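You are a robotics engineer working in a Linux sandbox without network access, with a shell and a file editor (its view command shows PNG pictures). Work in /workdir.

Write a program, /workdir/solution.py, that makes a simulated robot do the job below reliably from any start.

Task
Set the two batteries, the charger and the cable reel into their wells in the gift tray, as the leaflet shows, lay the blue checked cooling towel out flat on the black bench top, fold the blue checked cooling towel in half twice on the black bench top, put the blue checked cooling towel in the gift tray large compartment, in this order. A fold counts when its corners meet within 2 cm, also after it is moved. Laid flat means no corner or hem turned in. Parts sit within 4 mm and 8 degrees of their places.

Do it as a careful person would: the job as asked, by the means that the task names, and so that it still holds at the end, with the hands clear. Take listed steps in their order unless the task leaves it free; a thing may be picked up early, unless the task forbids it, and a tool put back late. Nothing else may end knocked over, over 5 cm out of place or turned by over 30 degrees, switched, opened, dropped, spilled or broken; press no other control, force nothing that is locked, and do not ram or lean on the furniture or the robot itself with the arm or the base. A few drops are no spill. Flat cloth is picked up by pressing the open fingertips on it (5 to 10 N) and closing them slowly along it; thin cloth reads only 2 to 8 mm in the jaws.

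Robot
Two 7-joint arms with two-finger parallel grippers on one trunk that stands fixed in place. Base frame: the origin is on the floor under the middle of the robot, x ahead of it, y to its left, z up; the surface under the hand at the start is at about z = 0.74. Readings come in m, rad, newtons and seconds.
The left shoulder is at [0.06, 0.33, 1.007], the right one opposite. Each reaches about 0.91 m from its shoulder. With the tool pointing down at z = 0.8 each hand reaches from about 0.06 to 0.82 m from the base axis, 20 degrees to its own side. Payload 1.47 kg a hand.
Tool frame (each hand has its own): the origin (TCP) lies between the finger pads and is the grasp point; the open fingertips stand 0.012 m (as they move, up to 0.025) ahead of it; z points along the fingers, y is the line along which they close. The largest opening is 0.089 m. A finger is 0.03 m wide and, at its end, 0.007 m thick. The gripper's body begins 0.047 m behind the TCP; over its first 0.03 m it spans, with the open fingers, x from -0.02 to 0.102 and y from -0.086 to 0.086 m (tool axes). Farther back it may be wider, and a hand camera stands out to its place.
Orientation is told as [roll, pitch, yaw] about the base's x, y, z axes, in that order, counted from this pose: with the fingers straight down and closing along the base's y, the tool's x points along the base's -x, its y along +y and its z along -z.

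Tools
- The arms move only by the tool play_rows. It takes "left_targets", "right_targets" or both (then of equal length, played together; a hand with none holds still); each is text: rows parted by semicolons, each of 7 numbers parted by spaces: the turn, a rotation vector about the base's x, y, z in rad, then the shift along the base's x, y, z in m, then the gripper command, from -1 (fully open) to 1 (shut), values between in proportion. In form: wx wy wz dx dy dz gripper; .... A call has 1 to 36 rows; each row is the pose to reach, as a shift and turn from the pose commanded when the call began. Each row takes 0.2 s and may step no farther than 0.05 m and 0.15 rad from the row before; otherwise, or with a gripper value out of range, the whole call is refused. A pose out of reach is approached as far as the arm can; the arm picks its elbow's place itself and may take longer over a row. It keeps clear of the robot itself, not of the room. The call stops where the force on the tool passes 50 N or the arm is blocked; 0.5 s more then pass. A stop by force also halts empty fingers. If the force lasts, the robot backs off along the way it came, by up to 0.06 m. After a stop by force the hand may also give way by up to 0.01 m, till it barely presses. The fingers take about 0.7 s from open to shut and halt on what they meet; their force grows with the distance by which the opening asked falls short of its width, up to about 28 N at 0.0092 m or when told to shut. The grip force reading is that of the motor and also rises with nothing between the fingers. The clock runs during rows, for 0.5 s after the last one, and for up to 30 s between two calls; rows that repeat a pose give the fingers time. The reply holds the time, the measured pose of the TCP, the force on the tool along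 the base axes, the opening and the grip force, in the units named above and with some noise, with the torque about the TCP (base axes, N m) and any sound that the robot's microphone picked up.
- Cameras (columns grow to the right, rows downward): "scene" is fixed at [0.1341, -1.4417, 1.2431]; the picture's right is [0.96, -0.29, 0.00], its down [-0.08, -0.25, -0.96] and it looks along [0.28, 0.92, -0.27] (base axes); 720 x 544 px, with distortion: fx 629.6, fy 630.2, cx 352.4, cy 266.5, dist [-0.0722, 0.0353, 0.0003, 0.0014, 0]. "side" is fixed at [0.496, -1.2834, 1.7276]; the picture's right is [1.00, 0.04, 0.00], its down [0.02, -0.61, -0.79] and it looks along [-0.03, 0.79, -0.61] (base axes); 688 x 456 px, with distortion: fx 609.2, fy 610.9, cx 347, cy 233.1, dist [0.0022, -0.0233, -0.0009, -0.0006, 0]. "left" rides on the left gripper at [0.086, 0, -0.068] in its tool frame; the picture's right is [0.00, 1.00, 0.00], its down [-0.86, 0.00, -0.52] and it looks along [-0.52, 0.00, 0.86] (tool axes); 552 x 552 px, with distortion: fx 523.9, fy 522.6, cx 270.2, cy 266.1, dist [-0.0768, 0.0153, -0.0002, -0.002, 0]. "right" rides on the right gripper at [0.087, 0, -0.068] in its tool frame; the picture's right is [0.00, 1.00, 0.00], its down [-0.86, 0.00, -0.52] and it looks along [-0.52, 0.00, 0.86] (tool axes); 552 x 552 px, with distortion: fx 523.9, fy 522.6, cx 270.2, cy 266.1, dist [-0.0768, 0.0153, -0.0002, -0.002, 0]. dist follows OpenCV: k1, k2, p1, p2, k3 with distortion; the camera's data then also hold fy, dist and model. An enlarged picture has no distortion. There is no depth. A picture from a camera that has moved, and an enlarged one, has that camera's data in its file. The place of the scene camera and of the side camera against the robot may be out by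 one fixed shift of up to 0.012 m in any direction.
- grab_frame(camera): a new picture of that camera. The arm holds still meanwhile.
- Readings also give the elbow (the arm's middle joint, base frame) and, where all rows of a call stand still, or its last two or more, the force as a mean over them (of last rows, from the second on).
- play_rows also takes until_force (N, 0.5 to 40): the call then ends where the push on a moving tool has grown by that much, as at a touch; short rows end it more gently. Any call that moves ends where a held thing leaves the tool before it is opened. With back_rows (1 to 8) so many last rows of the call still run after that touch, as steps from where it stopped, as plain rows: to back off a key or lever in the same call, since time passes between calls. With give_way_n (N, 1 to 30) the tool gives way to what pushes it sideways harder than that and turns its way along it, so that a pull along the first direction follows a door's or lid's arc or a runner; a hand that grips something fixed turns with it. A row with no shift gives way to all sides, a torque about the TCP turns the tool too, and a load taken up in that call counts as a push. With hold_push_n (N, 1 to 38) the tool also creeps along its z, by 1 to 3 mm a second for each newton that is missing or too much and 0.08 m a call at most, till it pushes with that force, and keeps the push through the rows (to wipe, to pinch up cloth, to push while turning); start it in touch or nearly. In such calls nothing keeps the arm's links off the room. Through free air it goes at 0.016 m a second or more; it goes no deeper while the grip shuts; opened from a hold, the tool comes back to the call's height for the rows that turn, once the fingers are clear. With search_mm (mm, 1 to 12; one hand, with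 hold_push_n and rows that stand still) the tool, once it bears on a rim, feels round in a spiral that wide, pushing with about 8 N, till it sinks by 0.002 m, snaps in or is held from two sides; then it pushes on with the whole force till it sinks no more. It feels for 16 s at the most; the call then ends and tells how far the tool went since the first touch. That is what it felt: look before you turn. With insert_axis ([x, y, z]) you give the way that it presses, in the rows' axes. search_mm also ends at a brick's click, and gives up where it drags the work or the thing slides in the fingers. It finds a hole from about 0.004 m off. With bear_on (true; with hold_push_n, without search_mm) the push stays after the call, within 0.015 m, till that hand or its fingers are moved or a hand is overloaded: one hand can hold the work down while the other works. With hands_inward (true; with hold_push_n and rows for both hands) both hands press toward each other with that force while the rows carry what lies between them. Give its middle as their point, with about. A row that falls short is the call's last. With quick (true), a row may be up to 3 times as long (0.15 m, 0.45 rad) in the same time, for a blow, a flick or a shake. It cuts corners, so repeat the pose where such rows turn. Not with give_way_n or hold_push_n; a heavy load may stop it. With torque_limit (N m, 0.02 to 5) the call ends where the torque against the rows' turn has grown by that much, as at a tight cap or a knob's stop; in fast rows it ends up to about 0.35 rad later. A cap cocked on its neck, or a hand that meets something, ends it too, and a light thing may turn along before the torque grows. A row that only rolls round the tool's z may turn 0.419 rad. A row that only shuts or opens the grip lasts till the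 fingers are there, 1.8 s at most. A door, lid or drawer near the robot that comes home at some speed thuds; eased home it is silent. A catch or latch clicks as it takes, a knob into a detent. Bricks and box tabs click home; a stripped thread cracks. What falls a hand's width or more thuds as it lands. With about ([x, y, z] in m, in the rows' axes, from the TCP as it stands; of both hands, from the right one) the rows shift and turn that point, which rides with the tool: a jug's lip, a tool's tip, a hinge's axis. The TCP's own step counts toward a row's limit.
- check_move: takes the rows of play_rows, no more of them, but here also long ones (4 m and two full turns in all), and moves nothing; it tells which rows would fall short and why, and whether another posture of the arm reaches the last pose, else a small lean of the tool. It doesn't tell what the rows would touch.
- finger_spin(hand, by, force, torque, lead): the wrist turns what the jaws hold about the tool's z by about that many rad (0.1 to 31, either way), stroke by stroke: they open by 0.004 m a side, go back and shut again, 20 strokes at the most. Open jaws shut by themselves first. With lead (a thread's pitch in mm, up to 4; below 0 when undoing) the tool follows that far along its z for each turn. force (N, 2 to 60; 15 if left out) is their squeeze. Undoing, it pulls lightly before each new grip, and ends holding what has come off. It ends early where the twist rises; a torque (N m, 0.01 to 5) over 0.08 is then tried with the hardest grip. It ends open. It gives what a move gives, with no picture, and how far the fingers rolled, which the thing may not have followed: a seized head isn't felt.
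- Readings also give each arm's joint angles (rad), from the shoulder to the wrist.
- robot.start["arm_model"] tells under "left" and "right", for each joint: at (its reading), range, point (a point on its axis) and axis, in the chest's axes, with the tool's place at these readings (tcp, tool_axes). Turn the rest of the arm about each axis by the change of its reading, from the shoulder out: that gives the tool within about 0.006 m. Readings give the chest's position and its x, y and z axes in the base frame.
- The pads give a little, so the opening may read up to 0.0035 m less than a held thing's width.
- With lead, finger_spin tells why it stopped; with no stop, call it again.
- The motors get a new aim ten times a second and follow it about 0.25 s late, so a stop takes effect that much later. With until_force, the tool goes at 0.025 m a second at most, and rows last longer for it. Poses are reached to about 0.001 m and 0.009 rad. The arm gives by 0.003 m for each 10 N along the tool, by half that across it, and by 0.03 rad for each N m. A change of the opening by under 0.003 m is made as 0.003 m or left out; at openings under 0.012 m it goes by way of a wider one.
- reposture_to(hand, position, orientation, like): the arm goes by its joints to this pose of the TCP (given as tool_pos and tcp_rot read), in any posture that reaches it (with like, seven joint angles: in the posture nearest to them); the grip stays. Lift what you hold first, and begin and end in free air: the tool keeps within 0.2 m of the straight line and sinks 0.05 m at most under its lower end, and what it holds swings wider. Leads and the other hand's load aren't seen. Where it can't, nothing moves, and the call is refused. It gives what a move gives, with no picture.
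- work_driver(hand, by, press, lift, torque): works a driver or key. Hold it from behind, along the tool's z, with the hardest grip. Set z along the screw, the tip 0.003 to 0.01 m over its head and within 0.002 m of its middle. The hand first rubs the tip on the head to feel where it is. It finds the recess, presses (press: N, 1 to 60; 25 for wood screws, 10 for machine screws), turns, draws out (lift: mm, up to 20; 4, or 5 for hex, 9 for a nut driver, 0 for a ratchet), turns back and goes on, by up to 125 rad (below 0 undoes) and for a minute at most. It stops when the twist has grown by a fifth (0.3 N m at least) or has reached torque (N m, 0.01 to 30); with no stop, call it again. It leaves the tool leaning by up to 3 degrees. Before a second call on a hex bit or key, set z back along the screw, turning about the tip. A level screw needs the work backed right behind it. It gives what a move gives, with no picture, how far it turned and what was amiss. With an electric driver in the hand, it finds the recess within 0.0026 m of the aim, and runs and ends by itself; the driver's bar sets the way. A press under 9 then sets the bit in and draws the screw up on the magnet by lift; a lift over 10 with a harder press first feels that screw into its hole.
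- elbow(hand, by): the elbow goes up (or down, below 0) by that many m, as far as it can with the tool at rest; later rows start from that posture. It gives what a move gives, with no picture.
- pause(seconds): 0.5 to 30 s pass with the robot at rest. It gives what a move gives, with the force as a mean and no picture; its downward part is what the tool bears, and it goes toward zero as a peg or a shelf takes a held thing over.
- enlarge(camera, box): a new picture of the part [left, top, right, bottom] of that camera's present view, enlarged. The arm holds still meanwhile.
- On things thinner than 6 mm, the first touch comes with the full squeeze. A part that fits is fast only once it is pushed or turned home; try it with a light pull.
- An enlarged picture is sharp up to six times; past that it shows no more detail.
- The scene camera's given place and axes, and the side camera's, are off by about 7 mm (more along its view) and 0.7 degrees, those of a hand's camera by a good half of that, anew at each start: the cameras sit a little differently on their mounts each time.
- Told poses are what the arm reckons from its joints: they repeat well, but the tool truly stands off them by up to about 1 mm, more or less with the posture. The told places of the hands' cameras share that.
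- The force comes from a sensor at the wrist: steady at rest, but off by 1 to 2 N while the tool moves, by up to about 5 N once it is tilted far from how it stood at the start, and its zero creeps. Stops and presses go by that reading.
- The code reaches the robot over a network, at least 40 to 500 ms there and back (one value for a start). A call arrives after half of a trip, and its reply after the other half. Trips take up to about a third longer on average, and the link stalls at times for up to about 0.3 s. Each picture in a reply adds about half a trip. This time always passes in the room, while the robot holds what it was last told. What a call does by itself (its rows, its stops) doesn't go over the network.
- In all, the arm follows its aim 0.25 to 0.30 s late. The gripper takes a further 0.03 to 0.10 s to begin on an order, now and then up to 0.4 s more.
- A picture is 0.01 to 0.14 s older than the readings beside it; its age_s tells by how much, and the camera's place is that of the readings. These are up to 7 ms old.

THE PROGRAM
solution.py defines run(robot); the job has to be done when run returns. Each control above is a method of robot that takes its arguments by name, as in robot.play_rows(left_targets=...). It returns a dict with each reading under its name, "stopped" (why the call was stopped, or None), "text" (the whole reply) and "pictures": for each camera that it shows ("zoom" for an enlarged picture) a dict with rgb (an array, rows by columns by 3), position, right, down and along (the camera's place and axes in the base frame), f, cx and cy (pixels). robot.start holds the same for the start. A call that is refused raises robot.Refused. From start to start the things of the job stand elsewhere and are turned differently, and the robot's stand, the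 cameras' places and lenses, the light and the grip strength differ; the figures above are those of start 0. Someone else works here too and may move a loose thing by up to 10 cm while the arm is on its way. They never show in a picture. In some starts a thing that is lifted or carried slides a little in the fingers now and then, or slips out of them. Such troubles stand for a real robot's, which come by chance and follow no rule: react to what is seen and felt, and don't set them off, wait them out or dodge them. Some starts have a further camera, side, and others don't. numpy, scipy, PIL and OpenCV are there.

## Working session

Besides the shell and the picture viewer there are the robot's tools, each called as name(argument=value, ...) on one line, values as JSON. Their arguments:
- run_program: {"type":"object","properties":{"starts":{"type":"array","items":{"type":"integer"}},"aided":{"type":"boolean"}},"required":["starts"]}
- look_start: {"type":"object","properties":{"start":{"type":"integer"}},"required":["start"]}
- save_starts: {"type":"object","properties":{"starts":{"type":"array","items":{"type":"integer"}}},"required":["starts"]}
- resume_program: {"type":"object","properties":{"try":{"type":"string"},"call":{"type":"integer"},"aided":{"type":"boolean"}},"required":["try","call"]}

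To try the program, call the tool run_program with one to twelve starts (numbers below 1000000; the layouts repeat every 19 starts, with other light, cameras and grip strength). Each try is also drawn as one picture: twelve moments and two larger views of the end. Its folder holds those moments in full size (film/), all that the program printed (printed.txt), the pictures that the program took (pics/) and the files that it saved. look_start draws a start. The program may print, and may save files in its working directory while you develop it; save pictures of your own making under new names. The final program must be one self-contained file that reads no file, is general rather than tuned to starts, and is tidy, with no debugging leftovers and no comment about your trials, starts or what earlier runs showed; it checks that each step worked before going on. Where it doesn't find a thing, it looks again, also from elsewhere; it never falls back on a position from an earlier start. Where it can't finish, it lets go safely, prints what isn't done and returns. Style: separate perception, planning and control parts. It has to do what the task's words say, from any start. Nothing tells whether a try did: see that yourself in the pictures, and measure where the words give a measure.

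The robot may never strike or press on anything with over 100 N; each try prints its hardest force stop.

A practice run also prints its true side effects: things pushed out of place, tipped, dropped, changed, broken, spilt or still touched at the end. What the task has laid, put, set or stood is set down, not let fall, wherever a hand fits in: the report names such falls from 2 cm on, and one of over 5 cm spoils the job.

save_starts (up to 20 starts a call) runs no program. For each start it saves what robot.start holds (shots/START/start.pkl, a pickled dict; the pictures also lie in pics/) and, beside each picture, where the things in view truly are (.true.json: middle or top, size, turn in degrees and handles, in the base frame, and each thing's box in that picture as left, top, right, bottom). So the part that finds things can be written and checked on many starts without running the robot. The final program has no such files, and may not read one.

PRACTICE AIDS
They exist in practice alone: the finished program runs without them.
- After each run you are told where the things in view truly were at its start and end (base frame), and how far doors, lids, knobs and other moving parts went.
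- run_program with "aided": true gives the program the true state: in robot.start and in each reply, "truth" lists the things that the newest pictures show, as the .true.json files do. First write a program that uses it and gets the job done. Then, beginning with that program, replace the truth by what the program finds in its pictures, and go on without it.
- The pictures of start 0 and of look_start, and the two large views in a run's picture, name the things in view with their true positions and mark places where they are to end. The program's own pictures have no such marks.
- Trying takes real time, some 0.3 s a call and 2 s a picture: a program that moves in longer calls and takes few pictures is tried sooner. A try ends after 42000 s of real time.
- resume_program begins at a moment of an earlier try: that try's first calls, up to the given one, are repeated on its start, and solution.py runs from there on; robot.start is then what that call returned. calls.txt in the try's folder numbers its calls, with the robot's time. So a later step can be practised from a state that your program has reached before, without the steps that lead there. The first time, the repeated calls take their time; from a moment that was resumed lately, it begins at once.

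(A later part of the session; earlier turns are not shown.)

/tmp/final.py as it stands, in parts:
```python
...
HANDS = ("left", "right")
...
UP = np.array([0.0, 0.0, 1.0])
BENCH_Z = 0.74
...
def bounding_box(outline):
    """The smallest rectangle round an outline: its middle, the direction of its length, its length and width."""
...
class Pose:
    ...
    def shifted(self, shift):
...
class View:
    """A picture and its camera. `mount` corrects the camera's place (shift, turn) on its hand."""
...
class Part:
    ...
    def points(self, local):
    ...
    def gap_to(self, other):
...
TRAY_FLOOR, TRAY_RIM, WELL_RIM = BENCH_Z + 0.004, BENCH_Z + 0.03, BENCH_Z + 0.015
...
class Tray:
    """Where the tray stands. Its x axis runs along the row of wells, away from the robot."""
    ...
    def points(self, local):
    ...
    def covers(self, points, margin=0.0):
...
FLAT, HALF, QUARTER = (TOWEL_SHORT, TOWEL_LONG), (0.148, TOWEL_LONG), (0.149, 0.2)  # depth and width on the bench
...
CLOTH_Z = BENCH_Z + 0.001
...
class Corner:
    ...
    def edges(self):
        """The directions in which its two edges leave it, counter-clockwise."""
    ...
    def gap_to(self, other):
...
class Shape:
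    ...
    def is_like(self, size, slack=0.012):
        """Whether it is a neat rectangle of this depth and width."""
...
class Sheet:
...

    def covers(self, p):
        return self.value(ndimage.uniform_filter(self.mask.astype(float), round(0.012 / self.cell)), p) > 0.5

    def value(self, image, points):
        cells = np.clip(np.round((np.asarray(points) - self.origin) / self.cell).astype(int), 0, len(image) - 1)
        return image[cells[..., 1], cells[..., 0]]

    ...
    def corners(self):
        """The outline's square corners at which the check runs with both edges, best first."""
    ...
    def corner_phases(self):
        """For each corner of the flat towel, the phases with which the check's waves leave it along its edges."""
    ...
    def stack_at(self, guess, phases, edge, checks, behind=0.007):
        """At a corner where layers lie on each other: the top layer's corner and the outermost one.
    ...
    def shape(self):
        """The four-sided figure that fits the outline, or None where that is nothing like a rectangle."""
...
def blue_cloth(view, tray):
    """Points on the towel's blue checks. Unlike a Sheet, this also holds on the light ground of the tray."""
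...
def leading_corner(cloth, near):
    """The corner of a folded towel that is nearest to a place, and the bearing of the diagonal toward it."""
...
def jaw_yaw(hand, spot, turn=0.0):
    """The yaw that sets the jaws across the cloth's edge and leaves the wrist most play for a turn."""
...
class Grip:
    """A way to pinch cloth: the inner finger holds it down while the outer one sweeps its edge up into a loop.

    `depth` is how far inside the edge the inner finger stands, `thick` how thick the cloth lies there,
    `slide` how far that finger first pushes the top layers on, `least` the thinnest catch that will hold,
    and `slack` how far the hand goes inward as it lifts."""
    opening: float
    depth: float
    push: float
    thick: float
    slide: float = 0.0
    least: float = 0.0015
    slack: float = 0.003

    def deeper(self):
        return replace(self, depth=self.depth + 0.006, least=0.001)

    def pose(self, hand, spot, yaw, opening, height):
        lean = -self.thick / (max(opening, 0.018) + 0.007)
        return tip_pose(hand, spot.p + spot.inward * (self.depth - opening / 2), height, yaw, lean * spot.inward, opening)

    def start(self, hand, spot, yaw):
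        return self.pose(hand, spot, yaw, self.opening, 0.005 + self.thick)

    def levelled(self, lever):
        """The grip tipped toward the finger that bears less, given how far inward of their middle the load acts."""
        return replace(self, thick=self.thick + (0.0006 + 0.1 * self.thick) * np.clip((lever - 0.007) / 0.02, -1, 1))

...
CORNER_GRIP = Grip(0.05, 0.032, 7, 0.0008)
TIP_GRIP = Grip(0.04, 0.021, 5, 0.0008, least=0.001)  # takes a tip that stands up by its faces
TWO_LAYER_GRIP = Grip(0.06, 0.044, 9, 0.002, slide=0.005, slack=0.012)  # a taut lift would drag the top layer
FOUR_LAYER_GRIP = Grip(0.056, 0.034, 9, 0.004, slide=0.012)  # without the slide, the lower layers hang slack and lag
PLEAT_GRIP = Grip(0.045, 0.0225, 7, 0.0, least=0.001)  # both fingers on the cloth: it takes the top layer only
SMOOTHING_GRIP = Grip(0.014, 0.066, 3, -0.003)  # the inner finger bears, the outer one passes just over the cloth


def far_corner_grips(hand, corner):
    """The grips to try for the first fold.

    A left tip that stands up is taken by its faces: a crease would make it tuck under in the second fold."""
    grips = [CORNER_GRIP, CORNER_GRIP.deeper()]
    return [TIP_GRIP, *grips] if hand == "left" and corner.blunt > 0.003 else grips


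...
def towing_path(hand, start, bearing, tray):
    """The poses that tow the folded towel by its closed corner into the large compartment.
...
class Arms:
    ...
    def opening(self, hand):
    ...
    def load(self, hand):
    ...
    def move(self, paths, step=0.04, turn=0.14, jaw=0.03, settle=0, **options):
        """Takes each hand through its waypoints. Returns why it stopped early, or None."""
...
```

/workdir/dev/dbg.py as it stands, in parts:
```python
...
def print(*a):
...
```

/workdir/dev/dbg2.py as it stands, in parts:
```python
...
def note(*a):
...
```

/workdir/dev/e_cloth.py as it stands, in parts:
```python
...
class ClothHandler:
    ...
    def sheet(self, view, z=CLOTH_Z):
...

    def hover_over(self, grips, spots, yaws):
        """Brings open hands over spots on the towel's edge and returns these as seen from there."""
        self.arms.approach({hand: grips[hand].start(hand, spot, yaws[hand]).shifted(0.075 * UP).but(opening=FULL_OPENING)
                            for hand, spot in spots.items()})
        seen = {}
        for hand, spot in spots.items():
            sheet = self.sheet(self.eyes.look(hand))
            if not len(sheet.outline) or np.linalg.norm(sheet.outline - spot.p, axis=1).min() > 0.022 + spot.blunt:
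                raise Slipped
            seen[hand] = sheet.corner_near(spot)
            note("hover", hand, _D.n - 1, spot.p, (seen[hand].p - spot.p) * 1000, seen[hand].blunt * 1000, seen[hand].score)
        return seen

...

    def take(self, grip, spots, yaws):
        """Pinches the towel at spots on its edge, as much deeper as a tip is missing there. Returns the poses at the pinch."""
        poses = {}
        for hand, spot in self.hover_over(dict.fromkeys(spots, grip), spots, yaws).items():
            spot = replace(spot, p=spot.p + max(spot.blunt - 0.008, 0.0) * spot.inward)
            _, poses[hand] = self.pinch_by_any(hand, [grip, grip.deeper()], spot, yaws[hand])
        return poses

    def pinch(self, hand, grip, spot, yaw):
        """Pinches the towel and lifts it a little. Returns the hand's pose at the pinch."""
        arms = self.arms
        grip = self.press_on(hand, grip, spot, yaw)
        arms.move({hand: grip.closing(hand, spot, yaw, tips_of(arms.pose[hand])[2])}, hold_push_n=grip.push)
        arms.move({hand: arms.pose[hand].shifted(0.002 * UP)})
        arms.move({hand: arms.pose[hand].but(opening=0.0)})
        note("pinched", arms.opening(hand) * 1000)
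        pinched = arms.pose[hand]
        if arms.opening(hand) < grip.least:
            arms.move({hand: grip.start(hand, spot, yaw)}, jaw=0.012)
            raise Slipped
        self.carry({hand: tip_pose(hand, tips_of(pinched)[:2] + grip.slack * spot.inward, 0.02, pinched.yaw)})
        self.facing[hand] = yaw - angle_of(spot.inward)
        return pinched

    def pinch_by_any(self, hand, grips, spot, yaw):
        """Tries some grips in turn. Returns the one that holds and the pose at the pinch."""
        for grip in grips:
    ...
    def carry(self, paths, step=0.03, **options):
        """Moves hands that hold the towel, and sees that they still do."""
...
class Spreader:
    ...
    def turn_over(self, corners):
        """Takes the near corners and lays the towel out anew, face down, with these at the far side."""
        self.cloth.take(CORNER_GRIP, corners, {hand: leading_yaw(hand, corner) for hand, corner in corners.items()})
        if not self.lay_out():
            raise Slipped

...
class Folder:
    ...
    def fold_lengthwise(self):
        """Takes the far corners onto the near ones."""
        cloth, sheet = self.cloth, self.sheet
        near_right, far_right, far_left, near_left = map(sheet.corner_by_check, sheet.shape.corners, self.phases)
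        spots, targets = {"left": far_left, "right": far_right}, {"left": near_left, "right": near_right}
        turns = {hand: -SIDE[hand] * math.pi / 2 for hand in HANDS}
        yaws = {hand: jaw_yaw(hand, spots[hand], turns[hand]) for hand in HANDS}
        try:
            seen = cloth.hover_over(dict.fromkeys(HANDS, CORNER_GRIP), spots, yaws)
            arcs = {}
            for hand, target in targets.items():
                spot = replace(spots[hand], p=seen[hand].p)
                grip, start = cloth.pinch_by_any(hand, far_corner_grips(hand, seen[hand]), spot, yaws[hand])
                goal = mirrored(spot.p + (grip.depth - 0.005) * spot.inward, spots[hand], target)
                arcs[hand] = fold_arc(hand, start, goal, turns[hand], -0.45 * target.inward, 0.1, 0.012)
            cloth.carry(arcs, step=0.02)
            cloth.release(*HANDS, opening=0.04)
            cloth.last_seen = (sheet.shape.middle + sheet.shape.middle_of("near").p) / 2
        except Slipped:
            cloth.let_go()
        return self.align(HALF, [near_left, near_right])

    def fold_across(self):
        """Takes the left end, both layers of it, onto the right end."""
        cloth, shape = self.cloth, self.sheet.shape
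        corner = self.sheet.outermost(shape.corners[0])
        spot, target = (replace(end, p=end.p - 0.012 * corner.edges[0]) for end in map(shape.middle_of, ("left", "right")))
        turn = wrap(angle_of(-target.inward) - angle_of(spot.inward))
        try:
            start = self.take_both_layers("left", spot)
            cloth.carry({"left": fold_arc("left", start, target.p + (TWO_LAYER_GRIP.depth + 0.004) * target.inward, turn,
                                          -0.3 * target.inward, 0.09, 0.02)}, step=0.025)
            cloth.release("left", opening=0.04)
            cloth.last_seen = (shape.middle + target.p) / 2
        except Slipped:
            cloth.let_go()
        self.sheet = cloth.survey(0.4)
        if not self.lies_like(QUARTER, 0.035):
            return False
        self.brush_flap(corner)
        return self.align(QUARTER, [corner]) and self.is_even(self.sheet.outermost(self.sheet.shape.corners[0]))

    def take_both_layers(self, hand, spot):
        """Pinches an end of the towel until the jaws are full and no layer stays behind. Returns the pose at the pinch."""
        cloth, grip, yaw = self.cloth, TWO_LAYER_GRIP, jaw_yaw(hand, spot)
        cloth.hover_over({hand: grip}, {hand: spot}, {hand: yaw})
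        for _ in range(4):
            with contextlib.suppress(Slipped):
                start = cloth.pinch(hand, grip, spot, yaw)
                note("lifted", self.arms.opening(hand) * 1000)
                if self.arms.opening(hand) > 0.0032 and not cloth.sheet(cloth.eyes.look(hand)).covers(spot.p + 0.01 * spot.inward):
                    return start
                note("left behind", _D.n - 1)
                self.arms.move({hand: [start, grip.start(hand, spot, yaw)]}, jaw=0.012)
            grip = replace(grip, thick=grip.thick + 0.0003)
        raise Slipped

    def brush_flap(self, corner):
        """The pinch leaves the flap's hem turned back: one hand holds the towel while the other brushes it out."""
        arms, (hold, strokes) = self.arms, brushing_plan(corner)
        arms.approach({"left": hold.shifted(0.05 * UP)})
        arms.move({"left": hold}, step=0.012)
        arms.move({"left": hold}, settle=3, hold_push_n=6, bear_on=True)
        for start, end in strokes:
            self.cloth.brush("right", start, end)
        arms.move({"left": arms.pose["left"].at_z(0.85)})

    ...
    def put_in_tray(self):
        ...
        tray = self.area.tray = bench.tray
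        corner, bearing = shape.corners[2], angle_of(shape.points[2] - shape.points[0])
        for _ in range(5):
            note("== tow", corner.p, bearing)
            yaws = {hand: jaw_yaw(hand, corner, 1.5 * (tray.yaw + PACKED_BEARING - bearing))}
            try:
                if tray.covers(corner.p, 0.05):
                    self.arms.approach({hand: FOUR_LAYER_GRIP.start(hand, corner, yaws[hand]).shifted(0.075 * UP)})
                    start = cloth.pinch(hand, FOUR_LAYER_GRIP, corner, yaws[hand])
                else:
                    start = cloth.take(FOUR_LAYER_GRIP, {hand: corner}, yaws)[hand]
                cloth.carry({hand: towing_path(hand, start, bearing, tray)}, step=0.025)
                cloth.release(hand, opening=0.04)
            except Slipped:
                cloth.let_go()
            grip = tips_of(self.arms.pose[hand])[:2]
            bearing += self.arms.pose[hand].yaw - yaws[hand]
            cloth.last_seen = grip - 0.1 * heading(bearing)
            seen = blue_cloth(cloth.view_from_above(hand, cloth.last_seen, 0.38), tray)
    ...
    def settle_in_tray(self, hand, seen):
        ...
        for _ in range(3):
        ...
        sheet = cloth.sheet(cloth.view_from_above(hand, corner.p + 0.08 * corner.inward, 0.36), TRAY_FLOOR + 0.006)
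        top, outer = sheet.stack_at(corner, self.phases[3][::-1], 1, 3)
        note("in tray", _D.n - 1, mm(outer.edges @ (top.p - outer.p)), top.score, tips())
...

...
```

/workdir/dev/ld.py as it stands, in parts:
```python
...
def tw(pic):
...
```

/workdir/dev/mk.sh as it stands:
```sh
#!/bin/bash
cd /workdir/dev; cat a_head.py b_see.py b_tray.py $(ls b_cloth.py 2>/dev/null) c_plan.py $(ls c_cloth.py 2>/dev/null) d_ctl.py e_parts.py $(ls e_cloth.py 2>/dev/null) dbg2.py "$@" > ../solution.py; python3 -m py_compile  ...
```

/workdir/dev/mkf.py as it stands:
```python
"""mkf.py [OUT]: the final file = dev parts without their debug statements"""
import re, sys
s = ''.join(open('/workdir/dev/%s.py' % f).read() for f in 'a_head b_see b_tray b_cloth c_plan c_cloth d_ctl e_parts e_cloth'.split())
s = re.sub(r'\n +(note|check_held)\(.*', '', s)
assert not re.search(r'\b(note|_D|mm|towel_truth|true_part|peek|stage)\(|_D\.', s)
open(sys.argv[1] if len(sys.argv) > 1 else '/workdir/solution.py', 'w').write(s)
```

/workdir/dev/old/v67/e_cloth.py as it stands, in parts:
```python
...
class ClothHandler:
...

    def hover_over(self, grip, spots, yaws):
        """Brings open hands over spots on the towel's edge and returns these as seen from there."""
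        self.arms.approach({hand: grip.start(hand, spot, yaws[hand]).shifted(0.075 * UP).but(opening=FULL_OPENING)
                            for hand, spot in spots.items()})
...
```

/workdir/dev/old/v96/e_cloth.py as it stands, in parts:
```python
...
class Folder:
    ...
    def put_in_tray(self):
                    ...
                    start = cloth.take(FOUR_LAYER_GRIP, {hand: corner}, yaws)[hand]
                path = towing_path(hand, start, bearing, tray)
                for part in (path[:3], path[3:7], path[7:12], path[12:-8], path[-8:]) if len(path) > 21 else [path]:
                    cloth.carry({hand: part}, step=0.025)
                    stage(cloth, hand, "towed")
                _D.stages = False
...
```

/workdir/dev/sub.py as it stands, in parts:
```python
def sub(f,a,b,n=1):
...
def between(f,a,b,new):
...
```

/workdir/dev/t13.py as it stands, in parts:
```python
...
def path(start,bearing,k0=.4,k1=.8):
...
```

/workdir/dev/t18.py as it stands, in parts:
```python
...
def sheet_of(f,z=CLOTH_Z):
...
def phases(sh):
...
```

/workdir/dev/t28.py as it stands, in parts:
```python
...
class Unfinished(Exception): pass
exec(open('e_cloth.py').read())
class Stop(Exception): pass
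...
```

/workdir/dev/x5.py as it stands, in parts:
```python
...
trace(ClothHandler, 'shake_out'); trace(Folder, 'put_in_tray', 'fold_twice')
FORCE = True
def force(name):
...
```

```bash
cd /workdir/dev; sed -n 1,14p t18.py; cat > t38.py <<'E'
"""t38.py GLOBS: in-tray measure against truth"""
from t18 import sheet_of
from env import *
import re
mm = lambda v: (np.asarray(v) * 1000).round().astype(int)
for d in sorted(sum((glob.glob('/workdir/runs/%s/'%g) for g in sys.argv[1:]),[])):
    L=open(d+'log.txt').read().split('\n'); last=None; ph=None
    f=lambda n: glob.glob(d+'snap_%03d_*.pkl'%n)[0]
    for l in L:
        m=re.match(r'survey (\d+)',l)
        if m: last=int(m[1])
        if l.startswith('== fold_length'):
            sh,p=sheet_of(f(last),CLOTH_Z)
            if sh.shape and sh.shape.is_like(FLAT,.016): ph=sh.corner_phases()
        m=re.match(r'(packed|centred) (\d+)',l)
        if m: prev=int(m[2])
        m=re.match(r'in tray (\d+)',l)
        if not m: continue
        p0=load(f(prev)); tray=Tray(p0['area'][1],p0['area'][2]); seen=blue_cloth(View(p0,p0['mount']),tray)
        corner,_=leading_corner(seen,tray.points([-0.2,0.2,0.])[:2])
        s,p=sheet_of(f(int(m[1])),TRAY_FLOOR+.006); C=np.array(tw(p)['own_corners']); D=np.linalg.norm(C[:,None]-C,axis=2).max(); Dxy=np.linalg.norm((C[:,None]-C)[...,:2],axis=2).max()
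        out=[]
        for n in (3,4,5):
            top,outer=s.stack_at(corner,ph[3][::-1],1,n); out.append('%d: %3d%3d g%2d sc%.1f'%(n,*mm(outer.edges@(top.p-outer.p)),mm(top.gap_to(outer)),top.score))
        print(d.split('/')[-2][:3],'%3s'%d.split('start')[-1][:-1],'%3s'%m[1],'S%2d xy%2d'%(D*1000,Dxy*1000),'box',mm(bounding_box(seen)[2:]),' | '.join(out))
E
python3 t38.py '094_*' '095_*' '096_*' '097_*'
```

```text
from env import *
import re
def sheet_of(f,z=CLOTH_Z):
    p=load(f); v=View(p,p['mount']); e,c,y=p['area']; a=WorkArea(e,Tray(c,y))
    return Sheet(v,functools.partial(a.shows_bench,v),z),p
def phases(sh):
    P=sh.shape.points; out=[]
    for a,b in zip(P,np.roll(P,-1,0)):
        u=unit(b-a); L=np.linalg.norm(b-a)
        out.append(np.mean([sh.check_waves(a+u*s,u,left_of(u),.06)[1] for s in np.arange(.03,L-.09,.03)]))
    return np.array(out)
def find(sh,p,first,second,ph1,ph2,skip=.03):
    for _ in range(2):
        w=sh.check_waves(p+skip*(first+second),first,second,.06)*np.exp(-2j*math.pi*skip/CHECK)
094  50  66 S24 xy22 box [191 151] 3:   2  5 g 6 sc1.4 | 4:   2  5 g 6 sc1.4 | 5:   2  5 g 6 sc1.4
094  51  64 S12 xy 9 box [198 152] 3:   6  5 g 8 sc1.4 | 4:   6  5 g 8 sc1.4 | 5:   6  5 g 8 sc1.4
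094  54  74 S 9 xy 5 box [190 138] 3:   1  4 g 4 sc1.5 | 4:   1  3 g 4 sc1.5 | 5:   1  3 g 4 sc1.5
094  55  83 S17 xy 4 box [190 138] 3:   1  3 g 3 sc1.4 | 4:   1  3 g 3 sc1.4 | 5:   1  3 g 3 sc1.4
094  56  85 S14 xy 9 box [190 152] 3:   4  5 g 6 sc1.4 | 4:   4  5 g 6 sc1.4 | 5:   4  5 g 6 sc1.4
094  57  85 S20 xy17 box [194 151] 3:  -1  6 g 6 sc1.4 | 4:  -1  6 g 6 sc1.4 | 5:  -1  6 g 6 sc1.4
094  58  66 S 9 xy 5 box [190 136] 3:   1  5 g 5 sc1.4 | 4:   1  5 g 5 sc1.4 | 5:   1  5 g 5 sc1.4
094  60  56 S 8 xy 7 box [193 149] 3:   1  5 g 5 sc1.4 | 4:   1  5 g 5 sc1.4 | 5:   1  5 g 5 sc1.4
094  61  78 S15 xy13 box [194 140] 3:   3  3 g 4 sc1.4 | 4:   3  3 g 4 sc1.4 | 5:   3  3 g 4 sc1.4
095  67  63 S 9 xy 8 box [194 146] 3:   6  7 g 9 sc1.4 | 4:   6  7 g 9 sc1.4 | 5:   6  7 g 9 sc1.4
095  68  70 S12 xy 8 box [194 150] 3:   4  3 g 5 sc1.4 | 4:   4  3 g 5 sc1.4 | 5:   4  3 g 5 sc1.4
095  69  66 S16 xy15 box [188 142] 3:   7  3 g 8 sc1.4 | 4:   7  3 g 8 sc1.4 | 5:   7  3 g 8 sc1.4
095  70  76 S25 xy20 box [198 152] 3:  16  8 g17 sc1.4 | 4:  16  8 g17 sc1.4 | 5:  16  8 g17 sc1.4
095  71  68 S30 xy29 box [202 145] 3:   8  8 g12 sc1.4 | 4:   8  8 g12 sc1.4 | 5:   8  8 g12 sc1.4
095  73  82 S32 xy30 box [190 171] 3:  26  2 g26 sc1.4 | 4:  26  2 g26 sc1.4 | 5:  26  2 g26 sc1.4
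095  74  67 S16 xy12 box [198 152] 3:   4  7 g 8 sc1.4 | 4:   4  7 g 8 sc1.4 | 5:   4  7 g 8 sc1.4
095  75  56 S12 xy10 box [198 154] 3:   5  3 g 6 sc1.4 | 4:   5  3 g 6 sc1.4 | 5:   5  3 g 6 sc1.4
095  77  70 S21 xy20 box [201 150] 3:   4 11 g12 sc1.4 | 4:   4 11 g12 sc1.4 | 5:   4 11 g12 sc1.4
095  78  56 S24 xy24 box [196 160] 3:  11  5 g12 sc1.5 | 4: -17  4 g17 sc1.2 | 5: -17  4 g17 sc1.2
096  79  71 S 8 xy 3 box [196 136] 3:   2  2 g 3 sc1.4 | 4:   2  2 g 3 sc1.4 | 5:   2  2 g 3 sc1.4
096  81  78 S 5 xy 3 box [192 138] 3:   2  4 g 4 sc1.4 | 4:   2  4 g 4 sc1.4 | 5:   2  4 g 4 sc1.4
096  82  76 S12 xy 4 box [195 150] 3:   1  3 g 3 sc1.5 | 4:   1  3 g 3 sc1.5 | 5:   1  3 g 3 sc1.5
096  83  75 S 9 xy 7 box [198 156] 3:   6  6 g 9 sc1.4 | 4:   6  6 g 9 sc1.4 | 5:   6  6 g 9 sc1.4
096  84 110 S 8 xy 7 box [194 150] 3:   2  3 g 4 sc1.4 | 4:   2  3 g 4 sc1.4 | 5:   2  3 g 4 sc1.4
096  87  70 S15 xy 6 box [192 150] 3:   0  4 g 4 sc1.5 | 4:   0  4 g 4 sc1.5 | 5:   0  4 g 4 sc1.5
096  88  80 S 8 xy 8 box [190 137] 3:   3  4 g 5 sc1.5 | 4:   2  5 g 5 sc1.4 | 5:   2  5 g 5 sc1.4
096  89  72 S 8 xy 5 box [194 150] 3:   1  5 g 5 sc1.5 | 4:   1  5 g 5 sc1.5 | 5:   0  5 g 5 sc1.5
096  90  90 S18 xy 6 box [195 138] 3:   1 -1 g 1 sc1.4 | 4:   1  0 g 1 sc1.4 | 5:   1  0 g 1 sc1.4
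097 100  78 S15 xy11 box [190 141] 3:   6  3 g 7 sc1.4 | 4:   6  3 g 7 sc1.4 | 5:   6  3 g 7 sc1.4
097 100 153 S19 xy 8 box [186 151] 3:   4  1 g 4 sc1.4 | 4:   4  1 g 4 sc1.4 | 5:   4  1 g 4 sc1.4
097 101 159 S19 xy17 box [202 134] 3:   4 10 g10 sc1.4 | 4:   4 10 g10 sc1.4 | 5:   4 10 g10 sc1.4
097  91  60 S10 xy 8 box [192 143] 3:   4  7 g 8 sc1.4 | 4:   4  7 g 8 sc1.4 | 5:   4  7 g 8 sc1.4
097  91  93 S 9 xy 5 box [192 139] 3:   2  5 g 6 sc1.5 | 4:   2  5 g 6 sc1.5 | 5:   2  5 g 6 sc1.5
097  92 107 S19 xy18 box [196 146] 3:   6 14 g15 sc1.4 | 4:   6 14 g15 sc1.4 | 5:   6 14 g15 sc1.4
097  92 148 S19 xy12 box [195 144] 3:   9  0 g 9 sc1.4 | 4:   9  0 g 9 sc1.4 | 5:   9  0 g 9 sc1.4
097  93  97 S17 xy11 box [200 155] 3:   5  7 g 9 sc1.4 | 4:   5  7 g 9 sc1.4 | 5:   5  7 g 9 sc1.4
097  94  99 S18 xy 7 box [198 136] 3:   3  4 g 5 sc1.4 | 4:   3  4 g 5 sc1.4 | 5:   3  4 g 5 sc1.4
097  95  60 S36 xy36 box [198 158] 3:  -4 11 g12 sc1.3 | 4:  31 12 g33 sc1.4 | 5:  31 12 g33 sc1.4
097  95  96 S20 xy17 box [197 159] 3:  13 12 g18 sc1.4 | 4:  13 12 g18 sc1.4 | 5:  13 12 g18 sc1.4
097  95 141 S13 xy11 box [200 151] 3:   4  6 g 7 sc1.5 | 4:   4  6 g 7 sc1.5 | 5:   4  6 g 7 sc1.5
097  96 110 S14 xy12 box [198 158] 3:  10  5 g11 sc1.4 | 4:  10  5 g11 sc1.4 | 5:  10  5 g11 sc1.4
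097  97  74 S10 xy 5 box [192 137] 3:   2  5 g 5 sc1.4 | 4:   2  5 g 5 sc1.4 | 5:   2  5 g 5 sc1.4
097  97 149 S23 xy23 box [198 154] 3:  18  8 g20 sc1.4 | 4:  18  8 g20 sc1.4 | 5:  18  8 g20 sc1.4
097  99  91 S21 xy15 box [190 156] 3:   8  5 g10 sc1.4 | 4:   8  5 g10 sc1.4 | 5:   8  5 g10 sc1.4
```

```bash
cd /workdir/dev; cat > t39.py <<'E'
"""t39.py GLOBS: bench QUARTER measure, 3 vs 4 checks"""
from t18 import sheet_of
from env import *
import re
mm = lambda v: (np.asarray(v) * 1000).round().astype(int)
same=0
for d in sorted(sum((glob.glob('/workdir/runs/%s/'%g) for g in sys.argv[1:]),[])):
    L=open(d+'log.txt').read().split('\n'); last=None; ph=None; on=False
    f=lambda n: glob.glob(d+'snap_%03d_*.pkl'%n)[0]
    for l in L:
        if l.startswith('== fold_length'):
            sh,p=sheet_of(f(last),CLOTH_Z)
            if sh.shape and sh.shape.is_like(FLAT,.016): ph=sh.corner_phases()
        if l.startswith('== fold_across'): on=True
        if l.startswith(('== lap','== tow')): on=False
        m=re.match(r'survey (\d+)',l)
        if not m: continue
        last=int(m[1])
        if not on: continue
        s,p=sheet_of(f(last),BENCH_Z+.006)
        if not s.shape or not s.shape.is_like(QUARTER,.035): continue
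        C=np.array(tw(p)['own_corners']); R=[s.stack_at(s.shape.corners[0],ph[3][::-1],1,n) for n in (3,4)]
        if R[0][0].gap_to(R[1][0])<.004: same+=1; continue
        print(d.split('/')[-2],last,*['%s sc%.1f'%(mm(t.p-C[:,:2].mean(0)),t.score) for t,o in R],mm(C-[*C[:,:2].mean(0),.741]).tolist())
print(same)
E
python3 t39.py '094_*' '095_*' '096_*' '097_*'
```

```text
095_start76 52 [-23 -33] sc1.1 [ -1 -45] sc0.6 [[-9, -28, 0], [-12, -24, 6], [-5, -24, 20], [26, 76, 4]]
095_start76 53 [-22  19] sc1.4 [-27 -10] sc1.1 [[6, -8, 0], [2, -5, 5], [11, -10, 3], [-19, 23, 9]]
097_start101 66 [-15   1] sc1.2 [-20 -33] sc0.8 [[-5, -21, 0], [-2, -14, 10], [-7, -7, 7], [13, 40, 31]]
156
```

```bash
cd /workdir/dev; cat > /tmp/p.py <<'E'
from sub import *
c,e='c_cloth.py','e_cloth.py'
sub(c,'''    `slide` how far that finger first pushes the top layers on, `least` the thinnest catch that will hold,
    and `slack` how far the hand goes inward as it lifts."""''','''    `slide` how far that finger first pushes the top layers on, `least` the thinnest catch that will hold,
    `slack` how far the hand goes inward as it lifts, and `partial` the thickest catch that still lacks a layer."""''')
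sub(c,'''    slack: float = 0.003

''','''    slack: float = 0.003
    partial: float = 0.0

''')
sub(c,"return replace(self, depth=self.depth + 0.006, least=0.001)","return replace(self, depth=self.depth + 0.006, least=0.001, partial=0.0)")
sub(c,'''    def pose(self, hand, spot, yaw, opening, height):''','''    def steeper(self, by):
        return replace(self, thick=self.thick + by)

    def pose(self, hand, spot, yaw, opening, height):''')
sub(c,"return replace(self, thick=self.thick + (0.0006 + 0.1 * self.thick) * np.clip((lever - 0.007) / 0.02, -1, 1))",
      "return self.steeper((0.0006 + 0.1 * self.thick) * np.clip((lever - 0.007) / 0.02, -1, 1))")
sub(c,"slide=0.005, slack=0.012)  # a taut lift would drag the top layer","slide=0.005, slack=0.012, partial=0.0032)  # a taut lift drags the top layer")
sub(c,"0.004, slide=0.012)  # without the slide, the lower layers hang slack and lag","0.004, slide=0.012, partial=0.0027)  # without the slide, the lower layers lag")
sub(c,'''just over the cloth

''','''just over the cloth

CORNER_GRIPS = [CORNER_GRIP, CORNER_GRIP.deeper()]
FOLDING_GRIPS = [TWO_LAYER_GRIP.steeper(0.0003 * count) for count in range(4)]
TOWING_GRIPS = [FOUR_LAYER_GRIP, FOUR_LAYER_GRIP.steeper(0.0008), FOUR_LAYER_GRIP.deeper()]

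''')
sub(c,'''    grips = [CORNER_GRIP, CORNER_GRIP.deeper()]
    return [TIP_GRIP, *grips] if hand == "left" and corner.blunt > 0.003 else grips''','''    return [TIP_GRIP, *CORNER_GRIPS] if hand == "left" and corner.blunt > 0.003 else CORNER_GRIPS''')

sub(e,'''    def hover_over(self, grips, spots, yaws):''','''    def hover_over(self, grip, spots, yaws):''')
sub(e,"grips[hand].start(hand, spot, yaws[hand]).shifted(0.075 * UP)","grip.start(hand, spot, yaws[hand]).shifted(0.075 * UP)")
sub(e,"def take(self, grip, spots, yaws):","def take(self, grips, spots, yaws):")
sub(e,"self.hover_over(dict.fromkeys(spots, grip), spots, yaws).items()","self.hover_over(grips[0], spots, yaws).items()")
sub(e,"self.pinch_by_any(hand, [grip, grip.deeper()], spot, yaws[hand])","self.pinch_by_any(hand, grips, spot, yaws[hand])")
sub(e,"cloth.take(CORNER_GRIP,","cloth.take(CORNER_GRIPS,",0)
sub(e,"cloth.hover_over(dict.fromkeys(HANDS, CORNER_GRIP), spots, yaws)","cloth.hover_over(CORNER_GRIP, spots, yaws)")
sub(e,'''0.02, pinched.yaw)})
''','''0.02, pinched.yaw)})
        note("lifted", arms.opening(hand) * 1000)
        if arms.opening(hand) <= grip.partial:
            arms.move({hand: [pinched, grip.start(hand, spot, yaw)]}, jaw=0.012)
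            raise Slipped
''')
sub(e,'''        try:
            start = self.take_both_layers("left", spot)
''','''        yaw = jaw_yaw("left", spot)
        try:
            cloth.hover_over(TWO_LAYER_GRIP, {"left": spot}, {"left": yaw})
            _, start = cloth.pinch_by_any("left", FOLDING_GRIPS, spot, yaw)
''')
between(e,"    def take_both_layers(","    def brush_flap(","")
sub(e,'''                    start = cloth.pinch(hand, FOUR_LAYER_GRIP, corner, yaws[hand])''','''                    _, start = cloth.pinch_by_any(hand, TOWING_GRIPS, corner, yaws[hand])''')
sub(e,"cloth.take(FOUR_LAYER_GRIP,","cloth.take(TOWING_GRIPS,")
sub(e,'''                cloth.carry({hand: towing_path(hand, start, bearing, tray)}, step=0.025)
''','''                path = towing_path(hand, start, bearing, tray)
                for first in range(0, len(path), 4):  # the layers settle between short legs
                    cloth.carry({hand: path[first:first + 4]}, step=0.025)
''')
sub(e,"top, outer = sheet.stack_at(corner, self.phases[3][::-1], 1, 3)","top, outer = sheet.stack_at(corner, self.phases[3][::-1], 1, 4)")
between('b_cloth.py',"    def covers(self, p):","    def value(self, image","")
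sub('x5.py','FORCE = True','FORCE = False')
E
PYTHONPATH=. python3 /tmp/p.py; grep -n "\.covers(" *_*.py | grep -v tray | head; python3 mkf.py /tmp/final.py; python3 lint.py /tmp/final.py | grep -v -E "unused local|self.hand|SPACING"; awk 'length>120{print FILENAME":"NR": "length}' /tmp/final.py | wc -l;  awk 'length>125{print NR": "$0}' /tmp/final.py
```

```text
lines 2234 longest 136
41
731:         """How far `across` from a point the cloth begins, on a short stretch `along` from there. This also holds in the tray."""
1094:     return [grip.pose(hand, replace(corner, p=corner.p + share * shift), yaw, opening, height) for share, opening in stations]
1104:     strokes = [(at(0.074, 0.085), at(0.074, -0.015)), (at(0.122, 0.09), at(0.122, -0.015)), (at(0.05, 0.085), at(0.0, -0.012))]
1168:         steering, step = np.interp(shares, [0.0, 0.06, 0.25, 0.42, 0.6, 0.8, 1.0], [0.0, *values[1:]]), values[0] / len(shares)
1205:     return [tip_pose(hand, middle + share * (goal - middle), 0.014, yaw + share * turn, opening=0.07) for share in np.linspace(0, 1, 9)]
1747:             arms.move({hand: grip.pose(hand, spot, yaw, grip.opening, tips_of(arms.pose[hand])[2])}, settle=3, hold_push_n=grip.push)
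1755:         """Pinches the towel at spots on its edge, as much deeper as a tip is missing there. Returns the poses at the pinch."""
2009:         self.cloth.carry({"left": [tip_pose("left", now.p[:2], 0.2, now.yaw), tip_pose("left", (start[0], now.p[1]), 0.45, yaw)]
2014:         """With one corner in the left hand, the right takes its neighbour on a long edge, if need be by way of the diagonal."""
```

```bash
cd /workdir/dev; cat e_parts.py | grep -v -E "^\s+(note|check_held)\("
```

```text
# ---------------------------------------------------------------- the job: getting to know the bench

class Unfinished(Exception):
    """A step that could not be done."""


class Bench:
    """The robot at the bench, and what it has seen there."""

    def __init__(self, robot):
        self.arms, self.eyes = Arms(robot), Eyes(robot)
        self.tray = None
        self.parts = []

    def park(self, hand):
        self.arms.travel({hand: parking_pose(hand)}, clear=0.9)
        self.arms.straighten(hand)

    def withdraw(self):
        """Sets down whatever a hand may still hold and takes both hands clear."""
        arms = self.arms
        for hand in HANDS:
            pose = arms.pose[hand]
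            if arms.opening(hand) > pose.opening + (0.008 if pose.opening else 0.0004):
                arms.move({hand: within_reach(hand, pose.at_z(0.78))}, step=0.01, until_force=4)
                arms.move({hand: arms.pose[hand].but(opening=min(arms.opening(hand) + 0.02, FULL_OPENING))}, settle=2)
            self.park(hand)

    def look_at(self, hand, xy, distance):
        """A picture of a spot on the bench from above, or None where the arm cannot take one."""
        target = at_height(xy, BENCH_Z)
        pose = (viewpoint(hand, target, distance, SIDE[hand] * math.pi, self.tray)
                or viewpoint(hand, target, distance, middle_yaw(hand, target), self.tray))
        if pose is None:
            return None
        if self.arms.pose[hand].opening == 0:
            pose.opening = 0.0
        self.arms.travel({hand: pose}, clear=0.86)
        return self.eyes.look(hand)

    def locate_tray(self):
        """Searches for the tray, then measures it from straight above."""
        spots = [] if self.tray is None else [self.tray.centre]
        for xy in spots + [(0.5, -0.3), (0.65, -0.3), (0.5, -0.55), (0.5, -0.05), (0.35, -0.3)]:
            view = self.look_at("right", xy, 0.55)
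            tray = view and find_tray(view)
            view = tray and self.look_at("right", tray.centre + [0.0, -0.02], 0.45)
            tray = view and find_tray(view)
            if tray:
                self.tray = tray
                return
        raise Unfinished("the gift tray was not found")

    def find_edge(self):
        """How far ahead the bench begins."""
        for xy in ((0.35, 0.0), (0.45, -0.1), (0.3, 0.1)):
            view = self.look_at("right", xy, 0.45)
            edge = view and find_bench_edge(view)
            if edge:
                return edge
        raise Unfinished("the bench's edge was not found")

    def note_parts(self, view, kinds=(BATTERY, CHARGER, REEL)):
        seen = [part for kind in kinds for part in find_parts(view, kind, self.tray)]
        self.parts = seen + [old for old in self.parts if all(old.gap_to(new) > 0.025 for new in seen)]
        return seen

    def search_parts(self, enough):
        """Looks over the bench, nearer and nearer, until `enough` holds for the parts seen."""
        near = [(-0.12, -0.08), (-0.12, 0.17), (-0.08, 0.4), (-0.1, -0.25), (0.0, 0.0), (0.12, 0.45), (-0.15, 0.62)]
        for distance, shift in ((0.5, (0.0, 0.0)), (0.36, (-0.04, 0.1)), (0.42, (0.05, -0.06))):
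            for spot in near:
                if enough(self.parts):
                    return True
                xy = self.tray.points(at_height(np.add(spot, shift), 0.0))
                view = xy[1] < 0.3 and self.look_at("right", xy, distance)
                if view:
                    self.note_parts(view)
        return enough(self.parts)

    def calibrate(self, hand):
        """Finds how a hand's camera sits on its mount, from several views of one resting part."""
        for _ in range(3):
            plans = [(calibration_poses(hand, part.p, self.tray), part) for part in self.parts if part.kind is not CHARGER]
            poses, part = max(plans, key=lambda plan: len(plan[0]) + 0.5 * (plan[1].kind is REEL), default=([], None))
            sightings = []
            for pose in poses:
                self.arms.travel({hand: pose}, clear=0.86)
                view = self.eyes.look(hand)
                seen = [new for new in self.note_parts(view, [part.kind]) if new.gap_to(part) < 0.03]
                sightings += [(view.picture, new) for new in seen[:1]]
            if len(sightings) < max(2, len(poses) - 2):
                self.parts = [other for other in self.parts if other is not part]
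                continue
            mount, misfits = fit_mount(sightings)
            if np.median(misfits) < 1.0 and misfits.max() < 3.0:
                self.eyes.mount[hand] = mount
                return

    def get_to_know(self):
        self.park("left")
        self.locate_tray()
        self.search_parts(lambda parts: len(parts) >= len(WELLS))
        self.calibrate("right")
        self.park("right")
        self.calibrate("left")
        self.park("left")
        self.locate_tray()


# ---------------------------------------------------------------- the job: parts into their wells

class PartSetter:
    """Sets the parts into their wells with the right hand."""
    hand = "right"

    def __init__(self, bench):
        self.bench, self.arms, self.eyes = bench, bench.arms, bench.eyes
        self.filled, self.troubled = [], False

    @property
    def seated(self):
        return [self.bench.tray.seat(well) for well in self.filled]

    def set_all(self):
        for _ in range(3):
            for well in WELLS:
                if well not in self.filled:
                    self.fill(well)
            if self.troubled:  # a part that fell may have knocked another
                self.filled = list(filter(self.is_seated, WELLS))
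            if len(self.filled) == len(WELLS):
                return
        raise Unfinished("the parts do not stay in their wells")

    def fill(self, well):
        for _ in range(10):
            if self.troubled and self.clear_tray(well) or self.try_to_set(well):
                self.filled.append(well)
                return
            self.troubled = True
        raise Unfinished("the %s is not in its well" % well[0].name)

    def try_to_set(self, well):
        part = self.hover_over(well[0])
        held = part and self.pick_up(part)
        return bool(held) and self.insert(held, well) and self.is_seated(well)

    def hover_over(self, kind):
        """Brings the open hand just above a loose part and returns the part once it is seen at rest there."""
        bench, part, searches = self.bench, None, 0
        for _ in range(10):
            if part is None:
                searches += 1
                if not bench.search_parts(lambda parts: any(part.kind is kind for part in parts)):
                    return None
                part, lift = next(part for part in bench.parts if part.kind is kind), 0.07
            grasp = grasp_pose(self.hand, part, bench.tray, bench.parts)
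            if searches % 3 == 0:
                grasp = from_other_side(self.hand, grasp, bench.tray)
            self.arms.travel({self.hand: grasp.shifted(lift * UP).but(opening=FULL_OPENING)}, clear=grasp.p[2] + lift)
            view = self.eyes.look(self.hand)
            bench.parts = [other for other in bench.parts if other is not part]
            seen = min(bench.note_parts(view, [kind]), key=part.gap_to, default=None)
            if seen and lift < 0.05 and seen.gap_to(part) < 0.002:
                return pointed_right_way(view, seen)
            lift = 0.04 if seen and seen.gap_to(part) < 0.02 else 0.07
            part = seen
        return None

    def lower(self, goal, guarded=0.024):
        """Lowers the hand, for the last part of the way by touch. Returns how far above the goal it stopped."""
        arms, hand = self.arms, self.hand
        arms.move({hand: goal.at_z(min(goal.p[2] + guarded, arms.pose[hand].p[2]))}, step=0.02)
        arms.move({hand: goal}, step=0.003, until_force=3.5)
        return arms.pose[hand].p[2] - goal.p[2]

    def grip_at(self, grasp, shut_to, rise=0.0):
        """Lowers the open fingers to a grasp and shuts them. False if they were held up or have caught nothing."""
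        arms, hand = self.arms, self.hand
        short = self.lower(grasp, 0.028)
        if short > 0.007:
            return False
        arms.move({hand: grasp.shifted((rise + 1.3 * max(short, 0.0)) * UP).but(opening=shut_to)}, jaw=0.012, settle=1)
        return self.holds()

    def holds(self):
        return self.arms.opening(self.hand) > self.arms.pose[self.hand].opening + 0.008

    def let_go(self, rise=0.06):
        arms, hand = self.arms, self.hand
        arms.move({hand: arms.pose[hand].but(opening=min(arms.opening(hand) + 0.007, FULL_OPENING))}, jaw=0.1, settle=1)
        arms.move({hand: arms.pose[hand].shifted(rise * UP)}, step=0.02)

    def pick_up(self, part):
        """Grips and lifts a part. Returns it as it hangs in the hand, or None."""
        arms, hand, kind = self.arms, self.hand, part.kind
        grasp = grasp_pose(hand, part, self.bench.tray, self.bench.parts)
        grasp.yaw = wrap(grasp.yaw, arms.pose[hand].yaw, math.pi)
        if self.grip_at(grasp, max(kind.width - 0.02, 0.0)) and abs(arms.opening(hand) - kind.width) < 0.005:
            before = arms.pose[hand]
            self.bench.parts = [other for other in self.bench.parts if other.gap_to(part) > 0.02]
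            arms.move({hand: before.shifted(CARRY_LIFT * UP)}, step=0.025)
            if self.holds():
                return carried(replace(part, yaw=before.yaw) if kind is REEL else part, before, arms.pose[hand])
        self.let_go()
        return None

    def insert(self, held, well):
        """Carries the held part to its well and lets it in. A part that will not go in is set aside."""
        arms, hand, bench = self.arms, self.hand, self.bench
        at, depth = arms.pose[hand], WELL_RIM + 0.001 + fingertip_lead(held.kind.width)
        for aside in ((0, 0), (0, 0.0018), (0.002, 0), (-0.002, 0), (0, -0.0018)):
            arms.travel({hand: pose_to_set(hand, at, held, bench.tray.seat(well)).at_z(at.p[2])}, clear=at.p[2])
            tray = refine_tray(self.eyes.look(hand), bench.tray, 0.005)
            if tray.quality < 0.13 or not self.holds():
                break
            bench.tray = replace(bench.tray, centre=bench.tray.centre + (tray.seat(well).p - bench.tray.seat(well).p)[:2])
            short = self.lower(pose_to_set(hand, at, held, tray.seat(well)).shifted(at_height(aside, 0.0)).at_z(depth))
            if short < 0.002 and self.holds():
                self.let_go(0.025)
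                return True
            arms.move({hand: arms.pose[hand].at_z(at.p[2])}, step=0.02)
            if short > 0.0075:  # higher than a bracket would hold it: it has slid in the fingers
                break
        self.set_aside(held.kind, CARRY_LIFT)
        return False

    def set_aside(self, kind, lift):
        """Sets a held part, whose underside is at most `lift` over the bench, down at a clear place."""
        arms, hand = self.arms, self.hand
        spot, now = spare_spot(self.bench.tray, self.bench.parts), arms.pose[hand]
        if self.holds():
            arms.travel({hand: now.but(p=at_height(spot, now.p[2]), yaw=np.clip(now.yaw, -5.0, 0.0))})
        if self.holds():
            self.lower(arms.pose[hand].shifted(-(lift + 0.002) * UP), lift)
            self.bench.parts.insert(0, Part(kind, at_height(spot, BENCH_Z + kind.height / 2), now.yaw))
        self.let_go()

    def is_seated(self, well):
        """Feels the top of what is in a well: a part that rests on the brackets stands too high."""
        arms, hand, seat = self.arms, self.hand, self.bench.tray.seat(well)
        goal = upright_pose(hand, seat.p[:2], TRAY_FLOOR + seat.kind.height - 0.004, seat.yaw, 0.0, self.bench.tray)
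        goal.yaw = wrap(goal.yaw, arms.pose[hand].yaw, math.pi)
        arms.travel({hand: goal.shifted(0.03 * UP)}, clear=goal.p[2] + 0.03)
        error = self.lower(goal) - 0.004
        arms.move({hand: arms.pose[hand].at_z(0.83)})
        return abs(error) < 0.002

    def look_for_stray(self, kind):
        bench, outline, xy = self.bench, None, self.bench.tray.centre
        for distance in (0.5, 0.3):
            view = bench.look_at(self.hand, xy, distance)
            closer = view and find_stray(view, kind, bench.tray, self.seated)
            if closer is None:
                break
            outline, xy = closer, bounding_box(closer)[0]
        return outline

    def clear_tray(self, well):
        """Takes out a part that has come to lie in the tray or at its wall. True if it lies in its well instead."""
        bench, kind = self.bench, well[0]
        bench.locate_tray()
        for attempt in range(9):
            outline = self.look_for_stray(kind)
            if outline is None:
                break
            if np.linalg.norm(bounding_box(outline)[0] - bench.tray.seat(well).p[:2]) < 0.003 and self.is_seated(well):
                return True
            others = self.seated + [part for part in bench.parts if part.kind is not kind]
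            grasps = stray_grasps(self.hand, kind, outline, bench.tray, others)[:2]
            if attempt % 3 >= len(grasps):
                self.drag(outline)
            elif self.take_out(kind, grasps[attempt % 3]):
                break
        return False

    def take_out(self, kind, grasp):
        arms, hand = self.arms, self.hand
        arms.travel({hand: grasp.at_z(0.83)}, clear=0.83)
        shut_to = max(grasp.opening - 0.038, 0.0)
        if self.grip_at(grasp, shut_to, fingertip_lead(shut_to) - fingertip_lead(grasp.opening)):
            tips = arms.pose[hand].p[2] - fingertip_lead(arms.opening(hand))
            arms.move({hand: arms.pose[hand].shifted(0.036 * UP)}, step=0.02)
            if self.holds():
                self.set_aside(kind, tips + 0.036 - BENCH_Z - 0.003)
                return True
        self.let_go()
        return False

    def drag(self, outline):
        """Presses lightly on a part that the fingers cannot get round and draws it away from the walls."""
        arms, hand, tray = self.arms, self.hand, self.bench.tray
        middle, lie, _, _ = bounding_box(outline)
        x, y = tray.local(middle)
        toward = tray.points([0.0, WELLS_Y if y < DIVIDER_Y else COMPARTMENT_Y, 0.0])[:2] - middle
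        goal = upright_pose(hand, middle, TRAY_FLOOR + 0.01, lie, 0.0, tray)
        arms.travel({hand: goal.at_z(0.84)}, clear=0.84)
        self.lower(goal, 0.05)
        shift = unit(toward) * (0.03 if tray.covers(middle) else -0.03)
        arms.move({hand: arms.pose[hand].shifted(at_height(shift, 0.0))}, step=0.004, hold_push_n=3)
        arms.move({hand: arms.pose[hand].at_z(0.84)})
```

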